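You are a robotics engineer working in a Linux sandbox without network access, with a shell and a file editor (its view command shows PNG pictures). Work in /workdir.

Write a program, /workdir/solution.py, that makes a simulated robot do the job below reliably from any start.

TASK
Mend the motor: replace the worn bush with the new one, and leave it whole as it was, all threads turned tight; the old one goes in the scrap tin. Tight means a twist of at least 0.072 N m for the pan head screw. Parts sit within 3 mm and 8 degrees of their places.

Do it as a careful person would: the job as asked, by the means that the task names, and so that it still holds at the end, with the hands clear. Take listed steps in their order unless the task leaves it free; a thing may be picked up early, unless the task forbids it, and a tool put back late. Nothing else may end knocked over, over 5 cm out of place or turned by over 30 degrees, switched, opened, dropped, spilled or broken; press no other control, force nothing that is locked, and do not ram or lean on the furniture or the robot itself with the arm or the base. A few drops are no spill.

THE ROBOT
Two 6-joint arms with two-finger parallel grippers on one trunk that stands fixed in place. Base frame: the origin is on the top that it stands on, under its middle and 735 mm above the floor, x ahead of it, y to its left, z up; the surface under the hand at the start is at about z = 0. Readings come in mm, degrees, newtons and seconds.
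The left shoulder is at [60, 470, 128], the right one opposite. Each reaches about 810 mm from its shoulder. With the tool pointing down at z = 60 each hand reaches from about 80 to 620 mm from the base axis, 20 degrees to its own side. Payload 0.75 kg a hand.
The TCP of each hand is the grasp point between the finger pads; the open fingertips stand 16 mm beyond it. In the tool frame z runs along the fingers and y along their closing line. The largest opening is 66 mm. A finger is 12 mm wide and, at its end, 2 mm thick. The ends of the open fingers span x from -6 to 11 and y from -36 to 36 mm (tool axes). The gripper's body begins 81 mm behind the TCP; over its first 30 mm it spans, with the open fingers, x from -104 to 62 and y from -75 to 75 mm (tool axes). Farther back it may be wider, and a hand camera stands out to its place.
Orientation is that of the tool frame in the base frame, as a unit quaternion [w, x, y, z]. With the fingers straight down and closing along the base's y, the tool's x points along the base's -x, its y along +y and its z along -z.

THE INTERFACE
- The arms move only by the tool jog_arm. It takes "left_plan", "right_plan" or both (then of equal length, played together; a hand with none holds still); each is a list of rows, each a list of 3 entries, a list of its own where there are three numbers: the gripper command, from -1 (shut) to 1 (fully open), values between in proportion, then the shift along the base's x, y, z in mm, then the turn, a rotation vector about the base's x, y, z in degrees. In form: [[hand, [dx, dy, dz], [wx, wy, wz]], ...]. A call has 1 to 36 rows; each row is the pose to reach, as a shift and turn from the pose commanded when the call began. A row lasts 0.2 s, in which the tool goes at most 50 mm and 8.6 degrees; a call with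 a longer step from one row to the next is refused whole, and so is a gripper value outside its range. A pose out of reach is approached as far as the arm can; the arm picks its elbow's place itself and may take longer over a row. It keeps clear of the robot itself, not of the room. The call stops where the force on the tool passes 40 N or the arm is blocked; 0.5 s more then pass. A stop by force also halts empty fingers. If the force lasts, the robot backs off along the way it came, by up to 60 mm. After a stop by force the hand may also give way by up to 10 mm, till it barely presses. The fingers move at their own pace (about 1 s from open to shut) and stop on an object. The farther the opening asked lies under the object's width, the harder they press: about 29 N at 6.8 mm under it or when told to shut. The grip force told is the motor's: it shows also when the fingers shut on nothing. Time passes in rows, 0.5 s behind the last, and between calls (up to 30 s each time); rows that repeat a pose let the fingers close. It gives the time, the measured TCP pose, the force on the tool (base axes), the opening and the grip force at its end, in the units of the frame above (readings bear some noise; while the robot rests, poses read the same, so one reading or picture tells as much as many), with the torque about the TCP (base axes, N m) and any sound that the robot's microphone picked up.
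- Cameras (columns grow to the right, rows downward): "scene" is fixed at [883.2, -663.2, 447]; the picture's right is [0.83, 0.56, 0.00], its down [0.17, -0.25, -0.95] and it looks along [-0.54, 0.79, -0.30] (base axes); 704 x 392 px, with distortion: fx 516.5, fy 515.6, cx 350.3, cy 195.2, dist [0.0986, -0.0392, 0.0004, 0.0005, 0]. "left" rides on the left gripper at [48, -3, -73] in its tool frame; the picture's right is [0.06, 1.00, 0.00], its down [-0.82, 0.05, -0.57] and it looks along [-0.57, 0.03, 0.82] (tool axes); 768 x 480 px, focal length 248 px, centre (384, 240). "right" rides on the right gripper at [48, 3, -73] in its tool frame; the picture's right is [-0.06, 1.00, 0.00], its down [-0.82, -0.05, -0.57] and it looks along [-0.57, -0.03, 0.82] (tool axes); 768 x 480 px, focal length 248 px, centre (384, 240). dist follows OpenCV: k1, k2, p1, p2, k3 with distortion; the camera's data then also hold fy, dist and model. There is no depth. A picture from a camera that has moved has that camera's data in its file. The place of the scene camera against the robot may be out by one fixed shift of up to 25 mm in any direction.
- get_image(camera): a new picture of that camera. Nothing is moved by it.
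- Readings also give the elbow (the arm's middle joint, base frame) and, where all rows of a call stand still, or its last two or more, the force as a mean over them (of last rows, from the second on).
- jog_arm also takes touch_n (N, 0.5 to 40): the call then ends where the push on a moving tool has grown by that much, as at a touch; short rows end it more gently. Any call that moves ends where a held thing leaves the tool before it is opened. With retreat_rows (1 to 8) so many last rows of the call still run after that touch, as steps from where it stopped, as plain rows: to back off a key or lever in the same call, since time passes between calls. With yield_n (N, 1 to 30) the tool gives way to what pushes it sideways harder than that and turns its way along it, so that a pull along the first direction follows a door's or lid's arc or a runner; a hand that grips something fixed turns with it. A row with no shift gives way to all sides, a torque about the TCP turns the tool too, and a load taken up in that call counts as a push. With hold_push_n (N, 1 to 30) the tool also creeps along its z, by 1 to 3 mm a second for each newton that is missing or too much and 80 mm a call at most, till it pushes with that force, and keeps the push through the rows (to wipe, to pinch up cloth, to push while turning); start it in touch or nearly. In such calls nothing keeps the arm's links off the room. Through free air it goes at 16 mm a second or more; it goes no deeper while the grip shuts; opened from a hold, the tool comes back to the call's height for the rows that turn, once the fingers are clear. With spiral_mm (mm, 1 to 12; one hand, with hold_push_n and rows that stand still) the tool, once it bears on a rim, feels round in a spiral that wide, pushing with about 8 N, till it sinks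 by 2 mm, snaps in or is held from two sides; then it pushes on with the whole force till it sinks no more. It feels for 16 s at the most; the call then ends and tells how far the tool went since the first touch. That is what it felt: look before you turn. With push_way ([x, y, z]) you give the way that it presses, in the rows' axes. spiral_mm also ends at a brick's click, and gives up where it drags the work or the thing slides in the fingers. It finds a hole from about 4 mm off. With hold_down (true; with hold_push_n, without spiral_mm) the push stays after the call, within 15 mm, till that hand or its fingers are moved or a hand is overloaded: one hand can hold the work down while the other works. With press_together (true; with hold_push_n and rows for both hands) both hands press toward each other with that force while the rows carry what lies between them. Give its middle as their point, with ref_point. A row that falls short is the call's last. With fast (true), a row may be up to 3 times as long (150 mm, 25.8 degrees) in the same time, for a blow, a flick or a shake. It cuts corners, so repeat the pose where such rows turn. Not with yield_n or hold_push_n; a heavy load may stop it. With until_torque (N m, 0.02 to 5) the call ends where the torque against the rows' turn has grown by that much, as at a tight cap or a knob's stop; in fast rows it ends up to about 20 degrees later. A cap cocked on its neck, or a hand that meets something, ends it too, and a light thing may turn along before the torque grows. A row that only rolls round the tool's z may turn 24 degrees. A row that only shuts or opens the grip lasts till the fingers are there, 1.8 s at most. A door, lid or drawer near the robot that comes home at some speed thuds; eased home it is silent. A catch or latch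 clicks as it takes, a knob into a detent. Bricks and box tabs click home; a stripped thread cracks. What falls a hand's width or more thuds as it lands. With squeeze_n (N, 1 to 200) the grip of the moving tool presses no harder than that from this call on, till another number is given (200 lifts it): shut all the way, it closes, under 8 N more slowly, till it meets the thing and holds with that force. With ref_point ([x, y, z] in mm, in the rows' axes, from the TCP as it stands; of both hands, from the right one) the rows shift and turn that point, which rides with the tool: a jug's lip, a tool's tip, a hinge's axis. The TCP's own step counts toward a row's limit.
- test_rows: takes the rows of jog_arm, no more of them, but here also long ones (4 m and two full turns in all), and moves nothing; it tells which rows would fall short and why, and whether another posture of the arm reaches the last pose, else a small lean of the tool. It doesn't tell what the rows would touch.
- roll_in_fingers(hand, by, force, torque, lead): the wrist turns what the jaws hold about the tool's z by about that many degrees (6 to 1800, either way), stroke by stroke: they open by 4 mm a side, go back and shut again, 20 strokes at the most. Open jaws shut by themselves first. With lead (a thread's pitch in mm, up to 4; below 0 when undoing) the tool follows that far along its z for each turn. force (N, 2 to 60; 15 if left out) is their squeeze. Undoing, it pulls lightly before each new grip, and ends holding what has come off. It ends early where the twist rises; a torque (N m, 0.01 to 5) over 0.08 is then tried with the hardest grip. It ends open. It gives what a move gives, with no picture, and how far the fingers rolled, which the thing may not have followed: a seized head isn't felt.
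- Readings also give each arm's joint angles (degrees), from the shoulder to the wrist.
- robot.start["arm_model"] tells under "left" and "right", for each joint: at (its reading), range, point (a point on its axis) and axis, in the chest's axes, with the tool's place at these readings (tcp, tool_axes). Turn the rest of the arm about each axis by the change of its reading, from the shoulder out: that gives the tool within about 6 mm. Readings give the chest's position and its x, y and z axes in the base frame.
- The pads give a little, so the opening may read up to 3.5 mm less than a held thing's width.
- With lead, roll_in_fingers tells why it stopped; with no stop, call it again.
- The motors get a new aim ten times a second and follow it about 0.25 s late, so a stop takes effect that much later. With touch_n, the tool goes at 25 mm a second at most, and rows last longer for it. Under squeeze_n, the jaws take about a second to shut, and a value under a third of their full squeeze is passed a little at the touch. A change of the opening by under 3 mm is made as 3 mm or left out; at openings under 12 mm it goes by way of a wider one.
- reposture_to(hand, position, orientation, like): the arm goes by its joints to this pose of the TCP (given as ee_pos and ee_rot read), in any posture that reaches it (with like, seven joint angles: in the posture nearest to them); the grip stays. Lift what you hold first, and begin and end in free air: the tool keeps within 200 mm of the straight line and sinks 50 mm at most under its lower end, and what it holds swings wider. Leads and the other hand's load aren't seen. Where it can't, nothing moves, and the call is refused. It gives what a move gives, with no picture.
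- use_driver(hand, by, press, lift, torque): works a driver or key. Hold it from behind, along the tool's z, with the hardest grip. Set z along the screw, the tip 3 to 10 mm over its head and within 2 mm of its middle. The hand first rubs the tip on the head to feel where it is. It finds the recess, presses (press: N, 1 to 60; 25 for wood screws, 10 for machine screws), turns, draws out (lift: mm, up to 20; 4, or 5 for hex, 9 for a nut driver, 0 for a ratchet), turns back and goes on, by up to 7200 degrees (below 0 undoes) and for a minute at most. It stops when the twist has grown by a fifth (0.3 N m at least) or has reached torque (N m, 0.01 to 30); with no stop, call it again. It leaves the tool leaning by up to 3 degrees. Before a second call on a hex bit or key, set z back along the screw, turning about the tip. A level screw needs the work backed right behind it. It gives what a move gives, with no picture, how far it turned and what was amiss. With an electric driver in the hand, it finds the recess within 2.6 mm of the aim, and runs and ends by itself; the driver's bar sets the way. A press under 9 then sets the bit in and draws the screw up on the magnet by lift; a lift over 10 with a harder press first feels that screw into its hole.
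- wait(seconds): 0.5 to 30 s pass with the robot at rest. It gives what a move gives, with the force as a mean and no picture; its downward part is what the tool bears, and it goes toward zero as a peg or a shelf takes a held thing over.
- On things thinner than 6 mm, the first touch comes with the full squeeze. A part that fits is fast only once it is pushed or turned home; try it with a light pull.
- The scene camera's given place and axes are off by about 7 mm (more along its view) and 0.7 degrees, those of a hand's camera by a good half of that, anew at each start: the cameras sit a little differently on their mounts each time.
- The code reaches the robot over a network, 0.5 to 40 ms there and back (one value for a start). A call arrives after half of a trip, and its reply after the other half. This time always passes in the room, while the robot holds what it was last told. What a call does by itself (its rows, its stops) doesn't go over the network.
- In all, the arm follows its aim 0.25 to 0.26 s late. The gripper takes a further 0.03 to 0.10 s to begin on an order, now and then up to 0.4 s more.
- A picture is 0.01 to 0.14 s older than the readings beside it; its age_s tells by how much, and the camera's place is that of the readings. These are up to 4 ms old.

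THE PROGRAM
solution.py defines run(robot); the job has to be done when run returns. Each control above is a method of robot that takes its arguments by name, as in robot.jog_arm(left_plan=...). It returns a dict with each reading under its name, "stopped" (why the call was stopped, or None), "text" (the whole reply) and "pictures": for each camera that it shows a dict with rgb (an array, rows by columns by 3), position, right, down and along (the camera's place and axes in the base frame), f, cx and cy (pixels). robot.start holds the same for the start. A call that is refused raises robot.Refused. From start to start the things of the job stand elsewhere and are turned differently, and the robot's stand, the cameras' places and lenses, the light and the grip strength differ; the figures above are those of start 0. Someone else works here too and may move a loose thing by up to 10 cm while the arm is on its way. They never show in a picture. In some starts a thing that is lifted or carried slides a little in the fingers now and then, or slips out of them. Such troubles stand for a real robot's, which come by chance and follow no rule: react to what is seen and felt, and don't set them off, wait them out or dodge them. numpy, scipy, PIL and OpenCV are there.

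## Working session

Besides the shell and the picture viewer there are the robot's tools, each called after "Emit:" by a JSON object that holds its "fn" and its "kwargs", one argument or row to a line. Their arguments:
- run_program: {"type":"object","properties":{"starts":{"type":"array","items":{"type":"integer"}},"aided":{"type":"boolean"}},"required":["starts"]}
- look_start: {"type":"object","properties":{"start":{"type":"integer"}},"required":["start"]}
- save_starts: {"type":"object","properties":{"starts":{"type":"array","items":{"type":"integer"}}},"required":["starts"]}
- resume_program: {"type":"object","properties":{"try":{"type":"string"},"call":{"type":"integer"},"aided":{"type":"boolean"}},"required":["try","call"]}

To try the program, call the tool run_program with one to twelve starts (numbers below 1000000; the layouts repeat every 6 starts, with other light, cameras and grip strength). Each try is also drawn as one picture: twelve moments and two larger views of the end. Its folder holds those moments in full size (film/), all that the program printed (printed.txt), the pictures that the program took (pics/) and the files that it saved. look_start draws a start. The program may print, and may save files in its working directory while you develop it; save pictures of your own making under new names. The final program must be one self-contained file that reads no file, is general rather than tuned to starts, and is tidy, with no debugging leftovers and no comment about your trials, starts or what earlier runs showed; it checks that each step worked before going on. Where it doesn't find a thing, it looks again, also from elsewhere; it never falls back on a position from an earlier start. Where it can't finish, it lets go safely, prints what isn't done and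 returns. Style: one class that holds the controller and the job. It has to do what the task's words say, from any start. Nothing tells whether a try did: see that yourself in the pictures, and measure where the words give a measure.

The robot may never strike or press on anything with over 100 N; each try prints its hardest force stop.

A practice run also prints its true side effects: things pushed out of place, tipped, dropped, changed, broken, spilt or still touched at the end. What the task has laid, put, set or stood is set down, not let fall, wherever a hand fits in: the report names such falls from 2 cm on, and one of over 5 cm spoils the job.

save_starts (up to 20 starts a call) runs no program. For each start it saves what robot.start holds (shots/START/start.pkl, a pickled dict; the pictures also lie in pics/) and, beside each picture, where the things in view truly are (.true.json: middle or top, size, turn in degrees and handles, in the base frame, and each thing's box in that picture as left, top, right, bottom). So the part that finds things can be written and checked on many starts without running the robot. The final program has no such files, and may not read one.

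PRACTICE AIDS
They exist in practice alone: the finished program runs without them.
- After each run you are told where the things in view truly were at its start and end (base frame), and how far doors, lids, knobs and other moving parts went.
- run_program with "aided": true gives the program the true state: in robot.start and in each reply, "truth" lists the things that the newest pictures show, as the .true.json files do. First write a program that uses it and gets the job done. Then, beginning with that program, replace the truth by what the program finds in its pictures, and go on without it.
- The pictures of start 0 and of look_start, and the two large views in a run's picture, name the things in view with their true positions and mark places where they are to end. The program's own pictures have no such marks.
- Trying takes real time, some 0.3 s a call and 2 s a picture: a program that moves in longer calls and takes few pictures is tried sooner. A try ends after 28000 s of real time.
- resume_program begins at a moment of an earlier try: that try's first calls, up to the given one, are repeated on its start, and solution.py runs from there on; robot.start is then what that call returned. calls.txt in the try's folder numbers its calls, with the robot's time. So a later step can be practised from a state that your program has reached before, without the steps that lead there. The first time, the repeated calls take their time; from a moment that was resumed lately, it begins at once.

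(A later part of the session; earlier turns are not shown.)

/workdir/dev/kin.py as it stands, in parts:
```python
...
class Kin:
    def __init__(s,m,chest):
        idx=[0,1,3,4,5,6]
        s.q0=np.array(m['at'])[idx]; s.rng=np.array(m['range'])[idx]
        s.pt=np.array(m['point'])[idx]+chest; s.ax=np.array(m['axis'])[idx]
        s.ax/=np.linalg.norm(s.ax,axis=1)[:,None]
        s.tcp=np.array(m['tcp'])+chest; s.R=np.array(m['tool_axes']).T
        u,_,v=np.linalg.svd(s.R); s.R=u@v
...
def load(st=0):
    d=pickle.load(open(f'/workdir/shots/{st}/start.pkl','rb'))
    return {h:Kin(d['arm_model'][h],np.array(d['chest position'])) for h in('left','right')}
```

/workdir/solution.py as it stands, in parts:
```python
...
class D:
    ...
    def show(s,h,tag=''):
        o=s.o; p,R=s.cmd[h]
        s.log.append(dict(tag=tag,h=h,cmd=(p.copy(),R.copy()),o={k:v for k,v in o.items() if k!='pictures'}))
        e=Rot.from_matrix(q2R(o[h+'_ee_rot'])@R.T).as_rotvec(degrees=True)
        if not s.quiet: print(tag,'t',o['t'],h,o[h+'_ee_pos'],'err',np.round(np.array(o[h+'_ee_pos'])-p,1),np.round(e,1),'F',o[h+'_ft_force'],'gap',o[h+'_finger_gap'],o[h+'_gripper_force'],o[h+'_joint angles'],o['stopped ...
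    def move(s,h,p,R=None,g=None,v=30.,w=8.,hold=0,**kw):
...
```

```bash
cd /workdir
cat > dev/core.py <<'EOF'
import cv2
import numpy as np
from scipy.ndimage import map_coordinates
from scipy.optimize import least_squares
from scipy.spatial.transform import Rotation

HANDS = ("left", "right")
JOINTS = [0, 1, 3, 4, 5, 6]
UP = np.array([0.0, 0.0, 1.0])
DOWN = np.diag([-1.0, 1.0, -1.0])
FULL_GAP = 66.0
TIP = np.array([0.0, 0.0, 16.0])
WRIST_TO_TCP = 199.7
MAX_REACH = 599.0
CAMERA_AT = {"left": np.array([47.6, -2.8, -72.6]), "right": np.array([47.8, 2.8, -72.5])}
CAMERA_TURN = {"left": (-28.05, -26.47, 83.61), "right": (-26.9, -28.52, 90.19)}
TIP_CORNERS_X = (8.5, -1.9)

BOARD_Z = 12.0
CAP_Z = 115.0


def turn(vector):
    """Rotation matrix of a rotation vector in degrees."""
    return cv2.Rodrigues(np.radians(np.asarray(vector, float)))[0]


def turn_of(matrix):
    """Rotation vector in degrees of a rotation matrix."""
    return Rotation.from_matrix(matrix).as_rotvec(degrees=True)


def about_z(angle):
    return turn([0, 0, angle])


def unit(vector):
    vector = np.asarray(vector, float)
    return vector / np.linalg.norm(vector, axis=-1, keepdims=True)


def polar(radius, angle, z=0.0):
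    angle = np.radians(angle)
    return np.stack(np.broadcast_arrays(radius * np.cos(angle), radius * np.sin(angle), z), -1).astype(float)


def bearing(vector):
    return float(np.degrees(np.arctan2(vector[1], vector[0])))


def wrap(angle, period=360.0):
    return (angle + period / 2) % period - period / 2


def sample(image, pixels):
    return map_coordinates(image, [pixels[..., 1], pixels[..., 0]], order=1, mode="nearest")


def project(view, points):
    local = (np.asarray(points, float) - view["at"]) @ view["axes"]
    return local[..., :2] / np.maximum(local[..., 2:], 1e-3) * view["f"] + view["centre"]


def rays(view, pixels):
    flat = (np.asarray(pixels, float) - view["centre"]) / view["f"]
    return np.concatenate([flat, np.ones_like(flat[..., :1])], -1) @ view["axes"].T


def on_level(view, pixels, z):
    ray = rays(view, pixels)
    return view["at"] + ray * (z - view["at"][2]) / np.minimum(ray[..., 2:], -1e-6)


VENTS = np.concatenate([
    polar(radius, sector + (np.arange(count) - (count - 1) / 2) * pitch)
    for sector in (0, 90, 180, 270)
    for radius, pitch, count in ((24.5, 22.0, 3), (34.0, 15.4, 4), (43.5, 13.0, 5))])


class Unfinished(Exception):
    pass


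class MotorRepair:
    def __init__(self, robot):
        self.robot = robot
        self.chain, self.shoulder = {}, {}
        chest = np.array(robot.start["chest position"], float)
        for hand in HANDS:
            model = robot.start["arm_model"][hand]
            left, _, right = np.linalg.svd(np.array(model["tool_axes"]).T)
            self.chain[hand] = dict(
                zero=np.array(model["at"])[JOINTS], limits=np.array(model["range"])[JOINTS],
                points=np.array(model["point"])[JOINTS] + chest, axes=unit(np.array(model["axis"])[JOINTS]),
                tcp=np.array(model["tcp"]) + chest, tool=left @ right)
            self.shoulder[hand] = self.chain[hand]["points"][1]
        self.joints, self.reading = {}, None
        self.note(robot.start)
        self.aim = {hand: self.joints[hand] + self.band(hand, self.joints[hand]).mean(0) for hand in HANDS}
        self.band_shift = {hand: np.zeros((2, 6)) for hand in HANDS}
        self.grip = {hand: 1.0 for hand in HANDS}
        self.errors = {hand: np.zeros(12) for hand in HANDS}
        self.tip_pixels = {}
        self.sightings = {hand: [] for hand in HANDS}
        self.motor = None

    def log(self, *a):
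        pass

    # ---------------------------------------------------------------- kinematics

    def forward(self, hand, joints):
        """TCP position, tool axes and Jacobian (mm and degrees per degree) at these joint angles."""
        chain = self.chain[hand]
        axes, shift, points, lines = np.eye(3), np.zeros(3), [], []
        for point, axis, angle in zip(chain["points"], chain["axes"], joints - chain["zero"]):
            points.append(axes @ point + shift)
            lines.append(axes @ axis)
            axes = axes @ turn(axis * angle)
            shift = points[-1] - axes @ point
        position = axes @ chain["tcp"] + shift
        lines = np.array(lines)
        jacobian = np.vstack([np.radians(np.cross(lines, position - np.array(points))).T, lines.T])
        return position, axes @ chain["tool"], jacobian

    def inverse(self, hand, position, axes, joints):
        limits = self.chain[hand]["limits"] + [[4, -4]] * 6
        limits[2, 0] = 19.0
        weight = np.array([1, 1, 1, 3, 3, 3.0])
        for _ in range(60):
            now, now_axes, jacobian = self.forward(hand, joints)
            miss = np.r_[position - now, turn_of(axes @ now_axes.T)] * weight
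            if np.linalg.norm(miss) < 0.01:
                break
            jacobian = jacobian * weight[:, None]
            step = np.linalg.solve(jacobian.T @ jacobian + 0.003 * np.eye(6), jacobian.T @ miss)
            joints = np.clip(joints + step * min(1, 10 / np.abs(step).max()), limits[:, 0], limits[:, 1])
        return joints, np.linalg.norm(miss)

    def note(self, reply):
        """Keeps a reply, and the joint angles that fit its coarse angles and its finer pose best."""
        self.reading = reply
        for hand in HANDS:
            coarse = np.array(reply[hand + "_joint angles"], float)[JOINTS]
            position, axes, jacobian = self.forward(hand, coarse)
            read_axes = Rotation.from_quat(np.roll(reply[hand + "_ee_rot"], -1)).as_matrix()
            miss = np.r_[reply[hand + "_ee_pos"] - position, turn_of(read_axes @ axes.T)]
            weight = np.array([10, 10, 10, 15, 15, 15.0])
            self.joints[hand] = coarse + np.linalg.lstsq(
                np.vstack([jacobian * weight[:, None], 25 * np.eye(6)]), np.r_[miss * weight, np.zeros(6)], rcond=None)[0]
        return reply

    def pose(self, hand, point=TIP):
        """Where a point of the tool truly is, and the tool's true axes."""
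        position, axes, _ = self.forward(hand, self.joints[hand] + self.errors[hand][:6])
        return position + axes @ point, axes

    def gap(self, hand):
        return self.reading[hand + "_finger_gap"]

    def attitude(self, hand, place, lean=0.0, roll=0.0):
        """Tool axes that lean away from the shoulder; at roll 0 the camera is on the shoulder's side."""
        return about_z(bearing(place - self.shoulder[hand])) @ turn([0, -lean, 0]) @ DOWN @ about_z(roll)

    def least_lean(self, hand, place):
        """The least lean with which the fingertips reach this place."""
        for lean in np.arange(0.0, 70.0, 0.5):
            wrist = place - (WRIST_TO_TCP + TIP[2]) * self.attitude(hand, place, lean)[:, 2]
            if np.linalg.norm(wrist - self.shoulder[hand]) <= MAX_REACH:
                return lean
        return None

    # ---------------------------------------------------------------- motion

    def band(self, hand, joints):
        """How far each joint's aim leads it when it creeps down (row 0) or up (row 1) against friction."""
        position, axes, _ = self.forward(hand, joints)
        load = np.linalg.norm((position - WRIST_TO_TCP * axes[:, 2] - self.shoulder[hand])[:2]) - 400
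        return np.array([[-0.25, -1.52 - 0.0058 * load, -1.05, -0.2, -0.3, -0.3],
                         [0.28, -0.32 - 0.0015 * load, 0.05, 0.2, 0.15, 0.35]])

    def send(self, hand, aims, **options):
        """Plays a list of joint aims as rows of jog_arm."""
        for first in range(0, len(aims), 36):
            start, start_axes, _ = self.forward(hand, self.aim[hand])
            rows = []
            for aim in aims[first:first + 36]:
                position, axes, _ = self.forward(hand, aim)
                rows.append([self.grip[hand], (position - start).tolist(), turn_of(axes @ start_axes.T).tolist()])
            reply = self.note(self.robot.jog_arm(**{hand + "_plan": rows}, **options))
            self.aim[hand] = aim
            if reply["stopped"]:
                self.log("STOP", reply["stopped"])
                self.forget_aim(hand)
                return False
        return True

    def forget_aim(self, hand):
        self.aim[hand] = self.joints[hand] + self.band(hand, self.joints[hand]).mean(0)
        self.band_shift[hand][:] = 0

    def fix_aim(self, hand):
        """Gives the arm an absolute aim where it stands, after calls that moved the aim by themselves."""
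        position, axes, _ = self.forward(hand, self.aim[hand])
        self.note(self.robot.reposture_to(hand=hand, position=position.tolist(),
                                          orientation=np.roll(Rotation.from_matrix(axes).as_quat(), 1).tolist()))
        self.band_shift[hand][:] = 0

    def learn_band(self, hand, before, heading):
        """Updates the friction band from how the joints followed a move through free air."""
        joints = self.joints[hand]
        lead = self.aim[hand] - joints - self.band(hand, joints)
        shift = self.band_shift[hand]
        for j in range(6):
            if heading[j]:
                side = int(heading[j] > 0)
                if (joints[j] - before[j]) * heading[j] > 0.1 or (lead[side, j] - shift[side, j]) * heading[j] > 0:
                    shift[side, j] = np.clip(lead[side, j], -1.5, 1.5)

    def glide(self, hand, place, axes=None, point=TIP, step=25.0, free=True, start=None, **options):
        """Carries a point of the tool along a straight line, with the aim leading each joint by its friction."""
        origin, origin_axes = self.pose(hand, point) if start is None else start
        axes = origin_axes if axes is None else axes
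        swing = turn_of(axes @ origin_axes.T)
        count = int(max(np.linalg.norm(place - origin) / step, np.linalg.norm(swing) / 6.5)) + 1
        offsets = self.errors[hand][:6]
        before = joints = self.joints[hand]
        lead = self.aim[hand] - joints
        anchor, heading, aims = joints.copy(), np.zeros(6), []
        for share in np.arange(1, count + 1) / count:
            way_axes = turn(swing * share) @ origin_axes
            way = origin + (place - origin) * share - way_axes @ point
            joints, miss = self.inverse(hand, way, way_axes, joints + offsets)
            joints = joints - offsets
            if miss > (2 if share == 1 else 25):
                raise Unfinished(f"a place is out of the {hand} arm's reach")
            moving = np.abs(joints - anchor) > 0.08
            heading[moving] = np.sign(joints - anchor)[moving]
            anchor[moving] = joints[moving]
            band = self.band(hand, joints) + self.band_shift[hand]
            lead = np.where(heading > 0, band[1], np.where(heading < 0, band[0], lead))
            aims.append(joints + lead)
        done = self.send(hand, aims, **options)
        if done and free:
            self.learn_band(hand, before, heading)
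        return done

    def settle(self, hand, place, axes, point=TIP, within=0.35, tries=8):
        """Nudges the joints till a point of the tool rests at a place; gives the distance that remains."""
        for attempt in range(tries + 1):
            before = self.joints[hand]
            position, now_axes, jacobian = self.forward(hand, before + self.errors[hand][:6])
            arm = now_axes @ point
            miss = np.r_[place - position - arm, turn_of(axes @ now_axes.T)]
            self.log("  settle", miss)
            if attempt == tries or (np.linalg.norm(miss[:3]) < within and np.linalg.norm(miss[3:]) < 1.0):
                return np.linalg.norm(miss[:3])
            jacobian[:3] += np.radians(np.cross(jacobian[3:].T, arm)).T
            weight = np.array([4, 4, 4, 1.5, 1.5, 1.5])
            band = self.band(hand, before) + self.band_shift[hand]
            lead = self.aim[hand] - before
            step = self.cheapest_step(jacobian * weight[:, None], miss * weight, band, lead)
            heading = np.sign(step)
            edge = np.where(heading > 0, band[1], band[0])
            caution = np.minimum(0.1 * np.abs(edge - lead), 0.1)
            aim = np.where(heading != 0, before + step + edge - heading * caution, self.aim[hand])
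            if not self.send(hand, [(self.aim[hand] + aim) / 2, aim]):
                return np.inf
            self.learn_band(hand, before, heading)

    @staticmethod
    def cheapest_step(jacobian, miss, band, lead):
        """The joint step that makes up a miss while moving, and above all reversing, as few joints as it can."""
        best = (np.inf, None)
        reach = np.linalg.norm(jacobian, axis=0)
        for choice in range(1, 64):
            used = [j for j in range(6) if choice >> j & 1]
            step = np.zeros(6)
            part = jacobian[:, used]
            step[used] = np.linalg.solve(part.T @ part + 2.0 * np.eye(len(used)), part.T @ miss)
            slack = np.abs(np.where(step > 0, band[1], band[0]) - lead)
            doubt = reach * (0.008 + 0.04 * np.minimum(slack, 1.0) + 0.05 * np.abs(step)) * (step != 0)
            cost = np.sum((jacobian @ step - miss) ** 2) + 2.0 * step @ step + doubt @ doubt
            best = min(best, (cost, step), key=lambda entry: entry[0])
        return best[1]

    def set_gap(self, hand, gap, **options):
        self.grip[hand] = float(np.clip(2 * gap / FULL_GAP - 1, -1, 1))
        self.note(self.robot.jog_arm(**{hand + "_plan": [[self.grip[hand], [0, 0, 0], [0, 0, 0]]]}, **options))

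    # ---------------------------------------------------------------- cameras

    def place_camera(self, view, errors):
        position, axes, _ = self.forward(view["hand"], view["joints"] + errors[:6])
        mount = turn(errors[9:12]) @ turn(CAMERA_TURN[view["hand"]])
        return dict(view, at=position + axes @ (CAMERA_AT[view["hand"]] + errors[6:9]), axes=axes @ mount,
                    tcp=position, tool=axes)

    def look(self, hand):
        picture = self.robot.get_image(camera=hand)["pictures"][hand]
        axes = np.array([picture["right"], picture["down"], picture["along"]]).T @ turn(CAMERA_TURN[hand]).T
        view = dict(hand=hand, rgb=picture["rgb"].astype(np.float32), f=picture["f"], gap=self.gap(hand),
                    centre=np.array([picture["cx"], picture["cy"]]) - 0.5, joints=self.joints[hand].copy())
        return self.place_camera(view, self.errors[hand])

    def tip_corners(self, gap):
        return np.array([[x, side * gap / 2, TIP[2]] for side in (-1, 1) for x in TIP_CORNERS_X])

    def find_fingertips(self, view):
        """The two corners of each open fingertip in the picture, or None against an unquiet background."""
        grey = view["rgb"].mean(2)
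        tone = np.log(cv2.GaussianBlur(grey, (0, 0), 1) + 10)
        guess = project(view, view["tcp"] + self.tip_corners(view["gap"]) @ view["tool"].T)
        flanks = {"right": (((-28, 10), (-7, 21)), ((30, 6.5), (10, 25))),
                  "left": (((-30, 6.5), (-10, 25)), ((28, 10), (7, 21)))}[view["hand"]]
        shifts = np.stack(np.meshgrid(np.arange(-30, 31), np.arange(-30, 31)), -1).reshape(-1, 1, 1, 2)
        across, corners = np.arange(-5, 5.01, 0.25), []
        for (upper, lower), (back, inner), side in zip(guess.reshape(2, 2, 2), unit(flanks), (-1, 1)):
            ends = np.array([[upper + 6 * back, upper + 45 * back],
                             [upper + 0.15 * (lower - upper), upper + 0.85 * (lower - upper)],
                             [lower + 3 * inner, lower + 22 * inner]])
            points = ends[:, :1] + (ends[:, 1:] - ends[:, :1]) * np.linspace(0, 1, 16)[:, None]
            normals = unit(ends[:, 1:] - ends[:, :1])[..., ::-1] * [-1, 1]
            normals *= np.sign(np.sum(normals * (ends[:, :1] - (upper + lower) / 2 - [15 * side, 5]), -1))[..., None]
            contrast = sample(tone, shifts + points + 2.5 * normals) - sample(tone, shifts + points - 2.5 * normals)
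            points = points + shifts[np.clip(contrast, -1, 0.7).mean((1, 2)).argmax(), 0]
            lines = []
            for line, normal in zip(points, normals):
                slope = np.gradient(sample(grey, line[:, None] + normal * across[:, None]), axis=1)
                slope = cv2.GaussianBlur(slope, (9, 1), 2)
                weight = np.clip(slope - 0.5 * slope.max(1, keepdims=True), 0, None) + 1e-9
                edge = line + normal * (weight @ across / weight.sum(1))[:, None]
                fit = cv2.fitLine(edge.astype(np.float32), cv2.DIST_HUBER, 0, 0.01, 0.01).ravel()
                if np.std(edge @ [-fit[1], fit[0]]) > 0.35:
                    return None
                lines.append([-fit[1], fit[0], fit[1] * fit[2] - fit[0] * fit[3]])
            for first, second in zip(lines, lines[1:]):
                corner = np.cross(first, second)
                corners.append(corner[:2] / corner[2])
        return np.array(corners)

    def calibrate(self, hand):
        """Fits the arm's joint offsets, its camera's mount and the motor's place to the fingertips and sightings."""
        spread = np.array([1, 1, 1, 3, 3, 6, 3, 3, 3, 0.4, 0.4, 0.4])
        sightings = self.sightings[hand]
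        motor = np.zeros(4) if self.motor is None else self.motor

        def misfit(values):
            errors, place = values[:12], motor + values[12:]
            view, corners = self.tip_pixels[hand]
            view = self.place_camera(view, errors)
            tips = project(view, view["tcp"] + self.tip_corners(view["gap"]) @ view["tool"].T)
            parts = [errors / spread, values[12:] / ([20, 20, 1e-3, 1e-3 + 10] if hand == "right" else 1e-3),
                     (tips - corners).ravel() / 0.15]
            for view, points, pixels in sightings:
                world = points @ about_z(place[3]).T + place[:3]
                parts.append((project(self.place_camera(view, errors), world) - pixels).ravel() / np.sqrt(len(points) * 0.03))
            return np.concatenate(parts)

        fit = least_squares(misfit, np.r_[self.errors[hand], np.zeros(4)], loss="soft_l1", f_scale=2.0, x_scale="jac")
        self.errors[hand] = fit.x[:12]
        if self.motor is not None:
            self.motor = motor + fit.x[12:]
        self.log("calib", hand, fit.x[:12], self.motor, fit.fun[16:24], np.std(fit.fun[24:]) if sightings else "")

    def find_vents(self, view):
        grey = cv2.GaussianBlur(view["rgb"].min(2), (0, 0), 0.5)
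        ground = cv2.morphologyEx(grey, cv2.MORPH_CLOSE, cv2.getStructuringElement(cv2.MORPH_ELLIPSE, (31, 31)))
        dark = (grey < 0.66 * ground) & (ground > 0.55 * np.percentile(grey, 99.5))
        _, _, boxes, centres = cv2.connectedComponentsWithStats(dark.astype(np.uint8), connectivity=4)
        area = boxes[:, 4]
        return centres[(area > 6) & (area < 700) & (area > 0.4 * boxes[:, 2] * boxes[:, 3])]

    def find_cap(self, view, z, near=None):
        """Finds the cap by its vents. Gives its top's middle, its axes, the vents matched and their pixels."""
        pixels = self.find_vents(view)
        seen = on_level(view, pixels, z)[:, :2]
        keep = np.linalg.norm(seen - (view["at"] if near is None else near)[:2], axis=1) < (450 if near is None else 70)
        pixels, seen = pixels[keep], seen[keep]
        if len(seen) < 12:
            return None
        crowd = (np.linalg.norm(seen[:, None] - seen, axis=2) < 30).sum(1)
        middle = seen[crowd.argmax()]
        best = (0, None, None)
        for scale in (0.94, 1.0, 1.06):
            for yaw in np.arange(-45, 45, 2.0):
                votes = (seen[:, None] - scale * (VENTS @ about_z(yaw).T)[:, :2] - middle).reshape(-1, 2)
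                tally = np.histogram2d(*votes.T, bins=140, range=[[-70, 70]] * 2)[0]
                tally = cv2.GaussianBlur(tally, (0, 0), 1.1)
                if tally.max() > best[0]:
                    best = (tally.max(), middle + np.array(np.unravel_index(tally.argmax(), tally.shape)) - 69.5, yaw, scale)
        _, centre, yaw, scale = best
        centre = view["at"] + (np.r_[centre, z] - view["at"]) / scale
        values = np.r_[centre, 0, 0, 0]

        def vents(values):
            return project(view, values[:3] + VENTS @ (turn(values[3:]) @ about_z(yaw)).T)

        for gate in (5, 3.5, 2, 1.5):
            apart = np.linalg.norm(vents(values)[:, None] - pixels, axis=2)
            found = apart.min(1) < gate
            if found.sum() < 12:
                return None
            matched = pixels[apart.argmin(1)[found]]
            values = least_squares(lambda v: np.r_[(vents(v)[found] - matched).ravel(), v[3:5] * 0.05], values,
                                   loss="soft_l1", f_scale=0.4).x
        return values[:3], turn(values[3:]) @ about_z(yaw), VENTS[found], matched
EOF
cat > dev/devtools.py <<'EOF'


import pickle, time, traceback, glob
np.set_printoptions(precision=2, suppress=True, linewidth=220)
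class Counted:
    def __init__(s, r): s.r=r; s.n=0; s.start=r.start; s.Refused=r.Refused; s.truth=None; s.f=None
    def __getattr__(s, k):
        f=getattr(s.r,k)
        def g(**kw):
            o=f(**kw); s.n+=1
            if o.get('truth'): s.truth=o['truth']
            return o
        return g
class Dev(MotorRepair):
    def __init__(s, robot, resume=None):
        s.lf=open('log.txt','w'); s.views=[]; s.t0=time.time(); s.verbose=False
        r=Counted(robot)
        if resume:
            st=pickle.load(open(resume,'rb')); r.n=st.pop('n'); s.__dict__.update(st); s.robot=r
        else: super().__init__(r)
    def log(s,*a):
        if not s.verbose and isinstance(a[0],str) and a[0].startswith('  '): return
        print(f'[{s.robot.n} {s.reading["t"]:.0f}s]',*[round(float(x),2) if isinstance(x,(float,np.floating)) else x for x in a],file=s.lf,flush=True)
    def look(s,hand):
        v=super().look(hand); v['id']=len(s.views)
        s.views.append(dict(v,rgb=v['rgb'].astype(np.uint8),n=s.robot.n,truth=s.robot.truth,motor=None if s.motor is None else s.motor.copy(),errors=s.errors[hand].copy())); s.log('view',v['id'],hand,'tip',v['tcp']+v['tool']@TIP,'gap',v['gap']); return v
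    def tr(s,*names):
        T=s.robot.truth
        if isinstance(T,dict): T=T.get('things',T)
        return [(t['name'][-8:],t.get('centre'),t.get('yaw'),t.get('tilt')) for t in (T or []) if any(n in t['name'] for n in names) and 'centre' in t]
    def st(s,h,tag=''):
        o=s.reading; p,R=s.pose(h)
        s.log(tag,'tip',p,'z',R[:,2],'q',s.joints[h],'F',o[h+'_ft_force'],'M',o[h+'_moment'],'gap',o[h+'_finger_gap'],o[h+'_gripper_force'],o['stopped'] or '')
    def extra(s):
        return ' | '.join(l for l in s.reading['text'].split('\n') if not l.startswith(('left_','right_','t:','chest')))
    def checkpoint(s,name):
        st={k:v for k,v in s.__dict__.items() if k not in('robot','lf','views','t0','verbose')}; st['n']=s.robot.n
        st['reading']={k:v for k,v in s.reading.items() if k!='pictures'}
        pickle.dump(st,open(f'ck_{name}.pkl','wb')); s.log('CHECKPOINT',name,'call',s.robot.n)
    def guarded(s,f):
        try: f()
        except Exception: s.log(traceback.format_exc()); print(traceback.format_exc()[-600:])
        s.log('real',time.time()-s.t0); pickle.dump(s.views,open('views.pkl','wb'))
EOF
cat > mk.sh <<'EOF'
#!/bin/bash
cd /workdir; cat dev/core.py dev/devtools.py dev/$1.py > solution.py; python3 -m py_compile solution.py
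EOF
chmod +x mk.sh
cat > dev/exp1.py <<'EOF'

def run(robot):
    s=Dev(robot); s.guarded(lambda: go(s))
def go(s):
    h='right'; s.verbose=True
    s.glide('left',np.array([380,300,230.]),DOWN)
    p=np.array([420,-250,170.]); s.glide(h,p+[-40,0,60],s.attitude(h,p)); s.fix_aim(h); s.glide(h,p-[40,0,80],s.attitude(h,p))
    v=s.look(h); c=s.find_fingertips(v); s.log(c); s.tip_pixels[h]=(v,c); s.calibrate(h)
    s.glide(h,p+[-40,100,40],s.attitude(h,p))
    v=s.look(h); r=s.find_cap(v,CAP_Z); s.log(r[0],turn_of(r[1]),len(r[2]))
    s.motor=np.r_[r[0][:2],CAP_Z,turn_of(r[1])[2]]
    for dp,lean,roll in (([0,0,70],14,0),([0,0,70],12,75),([-15,-15,65],8,150),([0,0,70],14,75),([0,0,70],14,-60),([10,10,90],24,0)):
        p=s.motor[:3]+dp; s.glide(h,p,s.attitude(h,p,lean,roll))
        v=s.look(h); r=s.find_cap(v,CAP_Z,s.motor[:3]); s.log(r[0],turn_of(r[1]),len(r[2]))
        s.sightings[h].append((v,r[2],r[3])); s.calibrate(h)
    s.checkpoint('cal')
    rng=np.random.default_rng(0)
    for k in range(6):
        p=s.motor[:3]+[0,0,70]+rng.uniform(-8,8,3); R=s.attitude(h,p,14,0)
        s.glide(h,p,R); s.log('target',p); s.settle(h,p,R)
        v=s.look(h); r=s.find_cap(v,CAP_Z,s.motor[:3]); s.log('cap-motor',r[0]-s.motor[:3],turn_of(r[1]),len(r[2]))
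        for i in range(2):
            s.note(s.robot.wait(seconds=.5)); s.log('wait',s.pose(h)[0]-p)
        v=s.look(h); r=s.find_cap(v,CAP_Z,s.motor[:3]); s.log('cap-motor',r[0]-s.motor[:3],turn_of(r[1]),len(r[2]))
EOF
./mk.sh exp1
```

```text
(no output)
```

Emit:
{"fn": "run_program", "kwargs": {
  "starts": [0],
  "aided": true
}}

```text
start 0: the program ran to its end; ended at 91 s after 97 calls; force stops 0; side effects: none; picture: runs/007_start0/film.png
truly, at the start (base frame, mm): new bush middle [480.0, 100.0, 22.0], turned 90.0 degrees; vented end cap middle [430.0, -50.0, 104.0], turned 90.0 degrees; pan head screw middle [405.0, -75.0, 110.0], turned 90.0 degrees; pan head screw middle [455.0, -75.0, 110.0], turned 90.0 degrees; pan head screw middle [455.0, -25.0, 110.0], turned 90.0 degrees; scrap tin top [390.0, 250.0, 16.0], turned 90.0 degrees; motor leaflet middle [170.0, -113.0, 133.0], turned 88.0 degrees; customer motor middle [415.0, -50.0, 87.0], turned 90.0 degrees; motor service board middle [460.0, -50.0, 19.0], turned 90.0 degrees; scrap tin middle [390.0, 250.0, 23.0], turned 90.0 degrees; service screwdriver middle [560.0, 240.0, 27.0], turned -90.0 degrees
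truly, at the end (base frame, mm): new bush middle [480.0, 100.0, 22.0], turned 90.0 degrees; oil slinger middle [430.0, -50.0, 114.0], turned 90.0 degrees; vented end cap middle [430.0, -50.0, 104.0], turned 90.0 degrees; bush retainer middle [430.0, -50.0, 95.0], turned 90.0 degrees; pan head screw middle [405.0, -25.0, 110.0], turned 90.0 degrees; pan head screw middle [405.0, -75.0, 110.0], turned 90.0 degrees; pan head screw middle [455.0, -75.0, 110.0], turned 90.0 degrees; pan head screw middle [455.0, -25.0, 110.0], turned 90.0 degrees; scrap tin top [390.0, 250.0, 16.0], turned 90.0 degrees; customer motor middle [415.0, -50.0, 87.0], turned 90.0 degrees; motor service board middle [460.0, -50.0, 19.0], turned 90.0 degrees; scrap tin middle [390.0, 250.0, 23.0], turned 90.0 degrees; motor leaflet middle [170.0, -113.0, 133.0], turned 88.0 degrees; service screwdriver middle [560.0, 240.0, 27.0], turned -90.0 degrees
```

```bash
cd /workdir; cat $(ls -d runs/* | tail -1)/log.txt | grep -v "] view"
```

```text
[5 7s] [[299.5  195.42]
 [305.78 218.26]
 [465.99 184.8 ]
 [462.65 208.64]]
[5 7s] calib right [ 0.    0.   -0.   -0.   -0.   -0.    0.61 -0.15 -3.01 -0.39  0.23  0.32] None [-0.37  0.68  0.12 -1.08 -0.54  0.79  0.88 -0.53] 
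[7 9s] [417.93 -44.71 114.76] [-0.52 -0.27  7.46] 23
[9 10s] [433.75 -48.96 115.62] [-1.5  -1.79  7.47] 42
[9 10s] calib right [ 0.1  -0.02  0.02  1.97  0.13  1.25  0.62 -0.19 -3.   -0.41  0.23  0.32] [424.68 -42.71 115.     6.66] [-0.36  0.68  0.12 -1.07 -0.53  0.8   0.87 -0.54] 0.14
[11 14s] [424.09 -44.6  114.66] [ 0.14 -0.22  6.67] 45
[11 14s] calib right [ 0.16 -0.16  0.23  0.74 -0.06  7.18  0.48 -0.08 -3.07 -0.36  0.32  0.34] [426.85 -46.87 115.     0.69] [-0.34  0.66  0.12 -1.02 -0.63  0.74  0.9  -0.45] 0.13
[13 17s] [427.36 -47.07 115.15] [-0.04 -0.59  0.56] 46
[13 17s] calib right [ 0.   -0.63  1.06  1.05 -0.42  6.52  0.58  0.2  -3.01 -0.23  0.25  0.4 ] [426.18 -48.2  115.     1.1 ] [-0.43  0.72  0.23 -1.17 -0.67  0.74  0.97 -0.4 ] 0.13
[15 20s] [426.15 -48.13 115.01] [ 0.3  -0.1   1.18] 45
[15 20s] calib right [ 0.   -0.64  1.08  1.03 -0.42  6.38  0.57  0.16 -3.02 -0.25  0.26  0.39] [426.25 -48.31 115.     1.26] [-0.41  0.71  0.22 -1.15 -0.69  0.75  0.93 -0.41] 0.14
[17 25s] [426.23 -48.79 114.81] [-0.44 -0.05  1.2 ] 41
[17 25s] calib right [-0.01 -0.71  1.18  1.18 -0.52  6.95  0.71  0.51 -2.93 -0.09  0.17  0.46] [425.73 -47.96 115.     0.6 ] [-0.5   0.77  0.38 -1.37 -0.72  0.75  1.03 -0.37] 0.15
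[19 28s] [425.58 -48.28 115.  ] [0.07 0.17 0.64] 34
[19 28s] calib right [-0.   -0.41  0.71  1.18 -0.47  7.09  0.74  0.53 -2.9  -0.08  0.14  0.47] [426.69 -46.68 115.     0.45] [-0.55  0.82  0.35 -1.35 -0.68  0.78  1.06 -0.35] 0.18
[19 28s] CHECKPOINT cal call 19
[20 29s] target [428.88 -50.36 177.66]
[20 29s]   settle [ 0.18  1.49  0.96  0.08 -0.24 -0.12]
[21 30s]   settle [-0.99 -0.71  0.24 -0.26 -0.13 -0.05]
[22 31s]   settle [ 0.33  0.55  0.83  0.14 -0.6   0.03]
[23 32s]   settle [ 0.24  0.57  1.29  0.19 -0.63  0.03]
[24 32s]   settle [-1.33 -0.84  0.45 -0.24 -0.26  0.05]
[25 33s]   settle [-1.1  -0.59  0.56 -0.15 -0.31  0.05]
[26 34s]   settle [ 0.99  0.59 -0.06  0.18 -0.83 -0.26]
[27 35s]   settle [-0.51 -1.31  0.49 -0.28 -0.42 -0.27]
[28 36s]   settle [ 0.29 -0.27  0.83  0.01 -0.65 -0.26]
[29 36s] cap-motor [ 0.01 -0.1   0.  ] [ 0.17 -0.03  0.48] 44
[30 37s] wait [-0.09  0.28 -0.81]
[31 38s] wait [-0.01  0.27 -0.71]
[32 38s] cap-motor [ 0.09 -0.11 -0.07] [ 0.17 -0.06  0.51] 45
[33 39s] target [418.96 -41.66 191.6 ]
[33 39s]   settle [-0.17  0.48  4.09  0.05 -0.09  0.33]
[34 40s]   settle [-0.54  0.    0.05 -0.01 -0.04  0.25]
[35 41s]   settle [-0.49 -0.02  0.19  0.11 -0.15  0.26]
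[36 42s]   settle [-0.54 -0.18  0.05  0.1  -0.12  0.24]
[37 43s]   settle [-0.16 -0.31 -0.22  0.11 -0.14 -0.15]
[38 44s]   settle [-0.66 -0.85 -0.5  -0.05  0.   -0.15]
[39 45s]   settle [ 1.34  1.43  0.2   0.7  -0.41 -0.11]
[40 46s]   settle [ 0.31  0.09  1.42  0.44 -0.17 -0.14]
[41 47s]   settle [ 0.47 -0.23 -0.78  0.39 -0.14 -0.17]
[42 47s] cap-motor [-0.16  0.28  0.25] [0.25 0.07 0.52] 42
[43 48s] wait [-0.24  0.56  1.28]
[44 49s] wait [-0.07  0.44  1.03]
[45 49s] cap-motor [-0.02 -0.03 -0.19] [0.28 0.14 0.52] 43
[46 50s] target [428.4 -43.  185.7]
[46 50s]   settle [-0.02 -0.67  1.64  0.12 -0.01  0.14]
[47 51s]   settle [-1.04 -2.23  4.05  0.13 -0.14  0.13]
[48 52s]   settle [ 0.55  0.48  4.58  0.65 -0.81  0.14]
[49 53s]   settle [-0.24  0.21 -3.26  0.21 -0.47  0.19]
[50 54s]   settle [ 0.59 -0.32 -1.48  0.23 -0.64 -0.16]
[51 54s]   settle [-1.04  0.3   1.68  0.47 -0.37 -0.05]
[52 55s]   settle [ 0.96 -0.08  1.55  0.37 -0.89 -0.06]
[53 56s]   settle [ 0.86 -0.2   1.33  0.31 -0.86 -0.06]
[54 57s]   settle [ 0.19 -0.7  -4.2  -0.05 -0.55 -0.12]
[55 57s] cap-motor [0.25 0.07 0.21] [ 0.29 -0.    0.52] 45
[56 58s] wait [-0.08  0.8   4.31]
[57 59s] wait [0.04 0.83 4.43]
[58 59s] cap-motor [0.27 0.11 0.32] [0.21 0.03 0.52] 44
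[59 60s] target [433.65 -41.62 177.04]
[59 60s]   settle [ 1.84  0.59  0.38  0.41 -0.02 -0.31]
[60 61s]   settle [-1.09  0.05  4.24  0.15  0.12  0.14]
[61 62s]   settle [-2.33 -1.04 -2.39 -0.69  0.83  0.17]
[62 63s]   settle [-0.75 -1.5  -4.66 -1.07  0.66  0.12]
[63 64s]   settle [-0.31  0.89 -0.99 -0.34  0.44  0.18]
[64 65s]   settle [-0.21  0.99 -0.97 -0.32  0.41  0.18]
[65 66s]   settle [-0.33  1.06 -0.99 -0.32  0.43  0.19]
[66 67s]   settle [ 0.32 -0.62  1.5  -0.7   0.21 -0.24]
[67 68s]   settle [ 1.36  0.52  3.17 -0.39 -0.09 -0.23]
[68 68s] cap-motor [-0.11  0.04  0.12] [0.23 0.   0.5 ] 46
[69 69s] wait [-1.36 -0.71 -2.94]
[70 70s] wait [-1.41 -0.77 -2.74]
[71 70s] cap-motor [-0.14 -0.    0.17] [0.23 0.03 0.53] 46
[72 71s] target [432.41 -54.14 188.67]
[72 71s]   settle [-0.1  -0.47 -0.19 -0.28 -0.08 -0.04]
[73 72s]   settle [-0.71  2.44  0.18  0.36 -0.05  0.19]
[74 72s]   settle [-0.38  1.05 -0.06  0.01 -0.11  0.13]
[75 73s]   settle [-0.28 -0.02 -0.57 -0.3  -0.1   0.09]
[76 74s]   settle [ 1.88 -0.72 -0.58 -0.41 -0.58 -0.28]
[77 75s]   settle [ 0.95 -1.09 -0.84 -0.61 -0.39 -0.24]
[78 76s]   settle [-1.35  0.05 -1.22 -0.32  0.25 -0.14]
[79 77s]   settle [-0.46  1.37 -0.76 -0.03 -0.04  0.07]
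[80 78s]   settle [ 0.12  0.06  2.23 -0.28 -0.27  0.12]
[81 78s] cap-motor [ 0.08 -0.01  0.02] [ 0.11 -0.05  0.46] 44
[82 79s] wait [-0.14 -0.11 -2.13]
[83 80s] wait [-0.22 -0.11 -2.03]
[84 80s] cap-motor [0.02 0.11 0.04] [ 0.15 -0.02  0.46] 44
[85 81s] target [421.5  -40.86 185.66]
[85 81s]   settle [ 3.1  -2.57  4.12  0.07 -0.31 -0.36]
[86 82s]   settle [-0.86 -0.87  0.61  0.31 -0.13 -0.28]
[87 83s]   settle [-1.29 -1.31  0.51  0.19 -0.01 -0.3 ]
[88 84s]   settle [-0.32  0.18  1.16  0.52 -0.35 -0.13]
[89 85s]   settle [ 2.34  0.53  0.33  0.64 -0.99 -0.22]
[90 86s]   settle [ 1.22 -0.17 -0.18  0.35 -0.75 -0.18]
[91 87s]   settle [-0.34  1.44 -0.04  0.68 -0.48  0.31]
[92 88s]   settle [-0.58  1.29 -0.06  0.63 -0.43  0.32]
[93 88s]   settle [ 0.37 -0.8  -0.05  0.12 -0.7   0.03]
[94 88s] cap-motor [ 0.05  0.05 -0.03] [0.2  0.14 0.49] 43
[95 90s] wait [-0.23  0.95  0.11]
[96 91s] wait [-0.14  0.95  0.11]
[97 91s] cap-motor [0.18 0.19 0.07] [0.24 0.04 0.53] 44
[97 91s] real 53.34
```

```bash
cd /workdir; cat > dev/exp2.py <<'EOF'

def run(robot):
    s=Dev(robot); s.guarded(lambda: go(s))
def go(s):
    h='right'
    p=np.array([430,-200,200.]); s.glide(h,p,s.attitude(h,p)); s.fix_aim(h)
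    p=np.array([440,-100,190.]); s.glide(h,p,s.attitude(h,p,20)); s.fix_aim(h)
    a0=s.aim[h].copy(); q0=s.joints[h].copy(); s.log(q0,a0-q0)
    E=np.eye(6)
    for j,st in ((0,.04),(1,.08),(2,.08),(3,.06),(4,.06)):
        s.send(h,[a0-E[j]*3]); s.send(h,[a0-E[j]*(3-k) for k in (1,2,3)])
        out=[]
        for k in range(1,17):
            s.send(h,[a0+E[j]*st*k]); out.append(s.joints[h]-q0)
        out=np.array(out); s.log('stair',j,st,out[:,j],'others',np.ptp(out,axis=0))
        for n in (1,4,10):
            out=[]
            for k in range(6):
                e=a0+E[j]*st*k*1.5
                s.send(h,[a0-E[j]*3]*2+[a0-E[j]*3+(e-a0+E[j]*3)*i/n for i in range(1,n+1)]); out.append(s.aim[h][j]-s.joints[h][j])
            s.log(' approach rows',n,np.array(out))
        for amp,n in ((1.6,10),):
            out=[]
            for k in range(6):
                e=a0+E[j]*st*k*1.5; A=amp*(1 if j in(1,2) else .5)
                s.send(h,[e+E[j]*A*(-1)**i*(1-i/n) for i in range(n+1)]); out.append(s.aim[h][j]-s.joints[h][j])
            s.log(' dither',n,np.array(out))
        s.send(h,[a0])
EOF
./mk.sh exp2
```

```text
(no output)
```

Emit:
{"fn": "run_program", "kwargs": {
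  "starts": [0],
  "aided": true
}}

```text
start 0: the program ran to its end; ended at 330 s after 219 calls; force stops 0; side effects: none; picture: runs/008_start0/film.png
truly, at the start (base frame, mm): new bush middle [480.0, 100.0, 22.0], turned 90.0 degrees; vented end cap middle [430.0, -50.0, 104.0], turned 90.0 degrees; pan head screw middle [405.0, -75.0, 110.0], turned 90.0 degrees; pan head screw middle [455.0, -75.0, 110.0], turned 90.0 degrees; pan head screw middle [455.0, -25.0, 110.0], turned 90.0 degrees; scrap tin top [390.0, 250.0, 16.0], turned 90.0 degrees; motor leaflet middle [170.0, -113.0, 133.0], turned 88.0 degrees; customer motor middle [415.0, -50.0, 87.0], turned 90.0 degrees; motor service board middle [460.0, -50.0, 19.0], turned 90.0 degrees; scrap tin middle [390.0, 250.0, 23.0], turned 90.0 degrees; service screwdriver middle [560.0, 240.0, 27.0], turned -90.0 degrees
truly, at the end (base frame, mm): new bush middle [480.0, 100.0, 22.0], turned 90.0 degrees; oil slinger middle [430.0, -50.0, 114.0], turned 90.0 degrees; vented end cap middle [430.0, -50.0, 104.0], turned 90.0 degrees; bush retainer middle [430.0, -50.0, 95.0], turned 90.0 degrees; pan head screw middle [405.0, -25.0, 110.0], turned 90.0 degrees; pan head screw middle [405.0, -75.0, 110.0], turned 90.0 degrees; pan head screw middle [455.0, -75.0, 110.0], turned 90.0 degrees; pan head screw middle [455.0, -25.0, 110.0], turned 90.0 degrees; scrap tin top [390.0, 250.0, 16.0], turned 90.0 degrees; customer motor middle [415.0, -50.0, 87.0], turned 90.0 degrees; motor service board middle [460.0, -50.0, 19.0], turned 90.0 degrees; motor leaflet middle [170.0, -113.0, 133.0], turned 88.0 degrees; scrap tin middle [390.0, 250.0, 23.0], turned 90.0 degrees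; service screwdriver middle [560.0, 240.0, 27.0], turned -90.0 degrees
```

```bash
cd /workdir; cat $(ls -d runs/* | tail -1)/log.txt | grep -v "] view"
```

```text
[4 5s] [44.25 19.78 70.11 -0.01 70.62 -0.11] [ 0.27 -0.64  0.03 -0.19 -0.51 -0.23]
[22 18s] stair 0 0.04 [0.05 0.05 0.13 0.16 0.21 0.25 0.33 0.43 0.46 0.53 0.53 0.63 0.67 0.66 0.68 0.68] others [0.63 0.08 0.32 0.38 0.61 0.13]
[28 25s]  approach rows 1 [ 0.02 -0.11 -0.05 -0.25 -0.08 -0.26]
[34 35s]  approach rows 4 [ 0.02  0.23  0.13  0.21  0.06 -0.  ]
[40 53s]  approach rows 10 [0.11 0.15 0.05 0.   0.03 0.15]
[46 69s]  dither 10 [-0.15 -0.14 -0.23 -0.15 -0.12 -0.09]
[65 83s] stair 1 0.08 [-0.15 -0.1  -0.09 -0.03 -0.02  0.04  0.11  0.52  0.67  0.74  0.72  0.72  0.73  0.77  0.99  1.18] others [0.06 1.33 0.23 0.1  0.66 0.04]
[71 90s]  approach rows 1 [-0.67 -0.34 -0.22 -0.45 -0.65 -0.78]
[77 100s]  approach rows 4 [-0.53 -0.33 -0.46 -0.27 -0.4  -0.51]
[83 118s]  approach rows 10 [-0.47 -0.39 -0.5  -0.59 -0.19 -0.22]
[89 134s]  dither 10 [-1.35 -1.31 -1.21 -1.34 -1.23 -1.34]
[108 148s] stair 2 0.08 [0.54 0.63 0.92 0.92 1.24 1.27 1.23 1.22 1.21 1.22 1.39 1.39 1.4  1.41 1.4  1.41] others [0.02 0.21 0.87 0.2  0.78 0.05]
[114 155s]  approach rows 1 [-0.53 -0.05  0.08 -0.24 -0.37 -0.28]
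[120 165s]  approach rows 4 [-0.61 -0.19 -0.48  0.01  0.01  0.04]
[126 183s]  approach rows 10 [-0.1  -0.21 -0.2  -0.44 -0.3  -0.2 ]
[132 199s]  dither 10 [-0.76 -0.47 -0.57 -0.61 -0.93 -0.7 ]
[151 213s] stair 3 0.06 [-0.1  -0.1  -0.1  -0.1  -0.11  0.4   0.47  0.47  0.47  0.47  0.49  0.49  0.49  0.49  0.5   0.5 ] others [0.05 0.04 0.07 0.61 0.11 0.02]
[157 220s]  approach rows 1 [ 0.08  0.17 -0.13 -0.04  0.03  0.14]
[163 230s]  approach rows 4 [-0.12  0.09 -0.02 -0.01  0.14  0.14]
[169 248s]  approach rows 10 [-0.11  0.09 -0.02  0.05  0.17  0.24]
[175 264s]  dither 10 [-0.03 -0.12 -0.12 -0.32 -0.26 -0.07]
[194 278s] stair 4 0.06 [-0.08 -0.09 -0.09 -0.09 -0.09 -0.22 -0.21 -0.24 -0.24  0.46  0.59  0.58  0.58  0.58  0.49  0.4 ] others [0.02 0.03 0.08 0.12 0.82 0.03]
[200 285s]  approach rows 1 [-0.07  0.2   0.19  0.08  0.42  0.17]
[206 295s]  approach rows 4 [ 0.2  -0.02 -0.33  0.27 -0.14  0.25]
[212 313s]  approach rows 10 [ 0.1  -0.    0.17  0.17 -0.16 -0.01]
[218 329s]  dither 10 [ 0.1  -0.12 -0.01 -0.13  0.08 -0.37]
[219 330s] real 152.98
```

```bash
cd /workdir; cat > dev/exp2.py <<'EOF'

def run(robot):
    s=Dev(robot); s.guarded(lambda: go(s))
def go(s):
    h='right'
    p=np.array([430,-200,200.]); s.glide(h,p,s.attitude(h,p)); s.fix_aim(h)
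    p=np.array([440,-100,190.]); s.glide(h,p,s.attitude(h,p,20)); s.fix_aim(h)
    def mid(): return s.joints[h]+s.band(h,s.joints[h]).mean(0)
    s.send(h,[mid()]); p0=s.pose(h)[0]
    out=[]
    for k in range(8):
        s.send(h,[s.aim[h]]*3); out.append(s.pose(h)[0]-p0)
    s.log('idle',np.array(out).T)
    E=np.eye(6)
    for j,amps in ((0,(.25,.32,.4,.5,.65)),(1,(.7,.85,1,1.2,1.4)),(2,(.5,.65,.8,1,1.2)),(3,(.25,.35,.45,.6,.8)),(4,(.25,.35,.45,.6,.8))):
        for A in amps:
            out=[];oth=[]
            for sg in (1,1,1,-1,-1,-1,1,-1):
                q=s.joints[h].copy(); m=mid(); P=s.pose(h)[0]
                s.send(h,[m+E[j]*A*sg,m]); d=s.joints[h]-q
                J=s.forward(h,q)[2][:3,j]; dp=s.pose(h)[0]-P
                out.append(dp@unit(J)*sg); oth.append(np.linalg.norm(dp-unit(J)*(dp@unit(J))))
            s.log('pulse',j,A,np.array(out),'other',np.mean(oth))
EOF
./mk.sh exp2
```

```text
(no output)
```

Emit:
{"fn": "run_program", "kwargs": {
  "starts": [0],
  "aided": true
}}

```text
start 0: the program ran to its end; ended at 200 s after 213 calls; force stops 0; side effects: none; picture: runs/009_start0/film.png
truly, at the start (base frame, mm): new bush middle [480.0, 100.0, 22.0], turned 90.0 degrees; vented end cap middle [430.0, -50.0, 104.0], turned 90.0 degrees; pan head screw middle [405.0, -75.0, 110.0], turned 90.0 degrees; pan head screw middle [455.0, -75.0, 110.0], turned 90.0 degrees; pan head screw middle [455.0, -25.0, 110.0], turned 90.0 degrees; scrap tin top [390.0, 250.0, 16.0], turned 90.0 degrees; motor leaflet middle [170.0, -113.0, 133.0], turned 88.0 degrees; customer motor middle [415.0, -50.0, 87.0], turned 90.0 degrees; motor service board middle [460.0, -50.0, 19.0], turned 90.0 degrees; scrap tin middle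 [390.0, 250.0, 23.0], turned 90.0 degrees; service screwdriver middle [560.0, 240.0, 27.0], turned -90.0 degrees
truly, at the end (base frame, mm): new bush middle [480.0, 100.0, 22.0], turned 90.0 degrees; vented end cap middle [430.0, -50.0, 104.0], turned 90.0 degrees; bush retainer middle [430.0, -50.0, 95.0], turned 90.0 degrees; pan head screw middle [405.0, -75.0, 110.0], turned 90.0 degrees; pan head screw middle [455.0, -75.0, 110.0], turned 90.0 degrees; pan head screw middle [455.0, -25.0, 110.0], turned 90.0 degrees; scrap tin top [390.0, 250.0, 16.0], turned 90.0 degrees; customer motor middle [415.0, -50.0, 87.0], turned 90.0 degrees; motor service board middle [460.0, -50.0, 19.0], turned 90.0 degrees; motor leaflet middle [170.0, -113.0, 133.0], turned 88.0 degrees; scrap tin middle [390.0, 250.0, 23.0], turned 90.0 degrees; service screwdriver middle [560.0, 240.0, 27.0], turned -90.0 degrees
```

```bash
cd /workdir; cat $(ls -d runs/* | tail -1)/log.txt | grep -v "] view"
```

```text
[13 14s] idle [[0.08 0.15 0.24 0.32 0.38 0.49 0.49 0.57]
 [0.08 0.14 0.13 0.21 0.23 0.26 0.26 0.34]
 [0.09 0.24 0.43 0.52 0.71 0.83 0.93 1.02]]
[21 22s] pulse 0 0.25 [ 0.    0.    0.   -0.   -0.06 -0.06  0.07 -0.02] other 0.14
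[29 29s] pulse 0 0.32 [ 0.06  0.13  0.07 -0.   -0.    0.07  0.34  0.01] other 0.2
[37 36s] pulse 0 0.4 [ 0.66  0.11  0.32 -0.    0.07  0.36  0.03  0.55] other 0.09
[45 44s] pulse 0 0.5 [1.14 0.72 0.88 0.6  1.01 1.02 1.94 0.51] other 0.45
[53 51s] pulse 0 0.65 [ 0.83  0.71 -0.32  0.48  1.58  2.43  1.93  2.4 ] other 0.52
[61 58s] pulse 1 0.7 [ 0.05  0.08  0.06  0.09 -0.09  0.11  0.14  0.22] other 0.84
[69 66s] pulse 1 0.85 [ 0.31 -0.01  0.19  0.    0.36  0.29 -0.43  0.33] other 0.55
[77 73s] pulse 1 1 [ 0.25  0.83  0.95  0.46  0.04 -1.37  0.15  1.58] other 0.69
[85 81s] pulse 1 1.2 [0.29 0.41 0.25 2.34 0.44 0.38 0.78 1.33] other 0.71
[93 88s] pulse 1 1.4 [3.46 2.12 3.47 3.57 3.01 3.13 3.   3.38] other 0.59
[101 96s] pulse 2 0.5 [ 2.44  0.36  3.1  -0.47  0.17  1.36  0.46  0.36] other 0.45
[109 104s] pulse 2 0.65 [ 4.04  0.74  0.3  -1.08  0.17 -0.13  1.22 -0.14] other 0.36
[117 111s] pulse 2 0.8 [ 2.17  1.73  2.09  0.8  -0.62  0.2   3.16  0.61] other 0.59
[125 118s] pulse 2 1 [ 2.54  2.68  2.81  1.34  1.36 -0.09  2.61  0.24] other 0.45
[133 126s] pulse 2 1.2 [3.39 2.47 1.68 1.83 1.1  0.42 4.32 2.39] other 0.55
[141 133s] pulse 3 0.25 [ 0.4   0.29  0.06 -0.    0.55 -0.    0.3   0.38] other 0.4
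[149 140s] pulse 3 0.35 [ 0.07  0.    0.08  0.6  -0.05  0.73  0.23  0.34] other 0.35
[157 148s] pulse 3 0.45 [ 0.71 -0.    0.3   0.33  0.38 -0.09  0.42  0.5 ] other 0.44
[165 155s] pulse 3 0.6 [ 0.24  1.33  1.03  0.86 -0.    0.    0.11  0.3 ] other 0.48
[173 163s] pulse 3 0.8 [1.27 1.51 1.46 0.85 0.43 1.41 1.28 2.1 ] other 0.35
[181 170s] pulse 4 0.25 [-0.39  0.06  0.04 -0.43  0.02  0.48  0.64  0.67] other 0.06
[189 178s] pulse 4 0.35 [ 0.5  -0.01  0.93  0.34  0.07 -0.17  0.4   0.48] other 0.27
[197 185s] pulse 4 0.45 [ 0.45  1.61  0.72  0.37 -0.21 -0.66  1.03 -0.29] other 0.36
[205 193s] pulse 4 0.6 [ 0.43  1.47  1.33  0.66 -1.04 -0.86  0.36 -0.46] other 0.38
[213 200s] pulse 4 0.8 [ 2.01  2.16  1.54 -1.23 -1.08  1.33  1.49 -0.93] other 0.28
[213 200s] real 99.47
```

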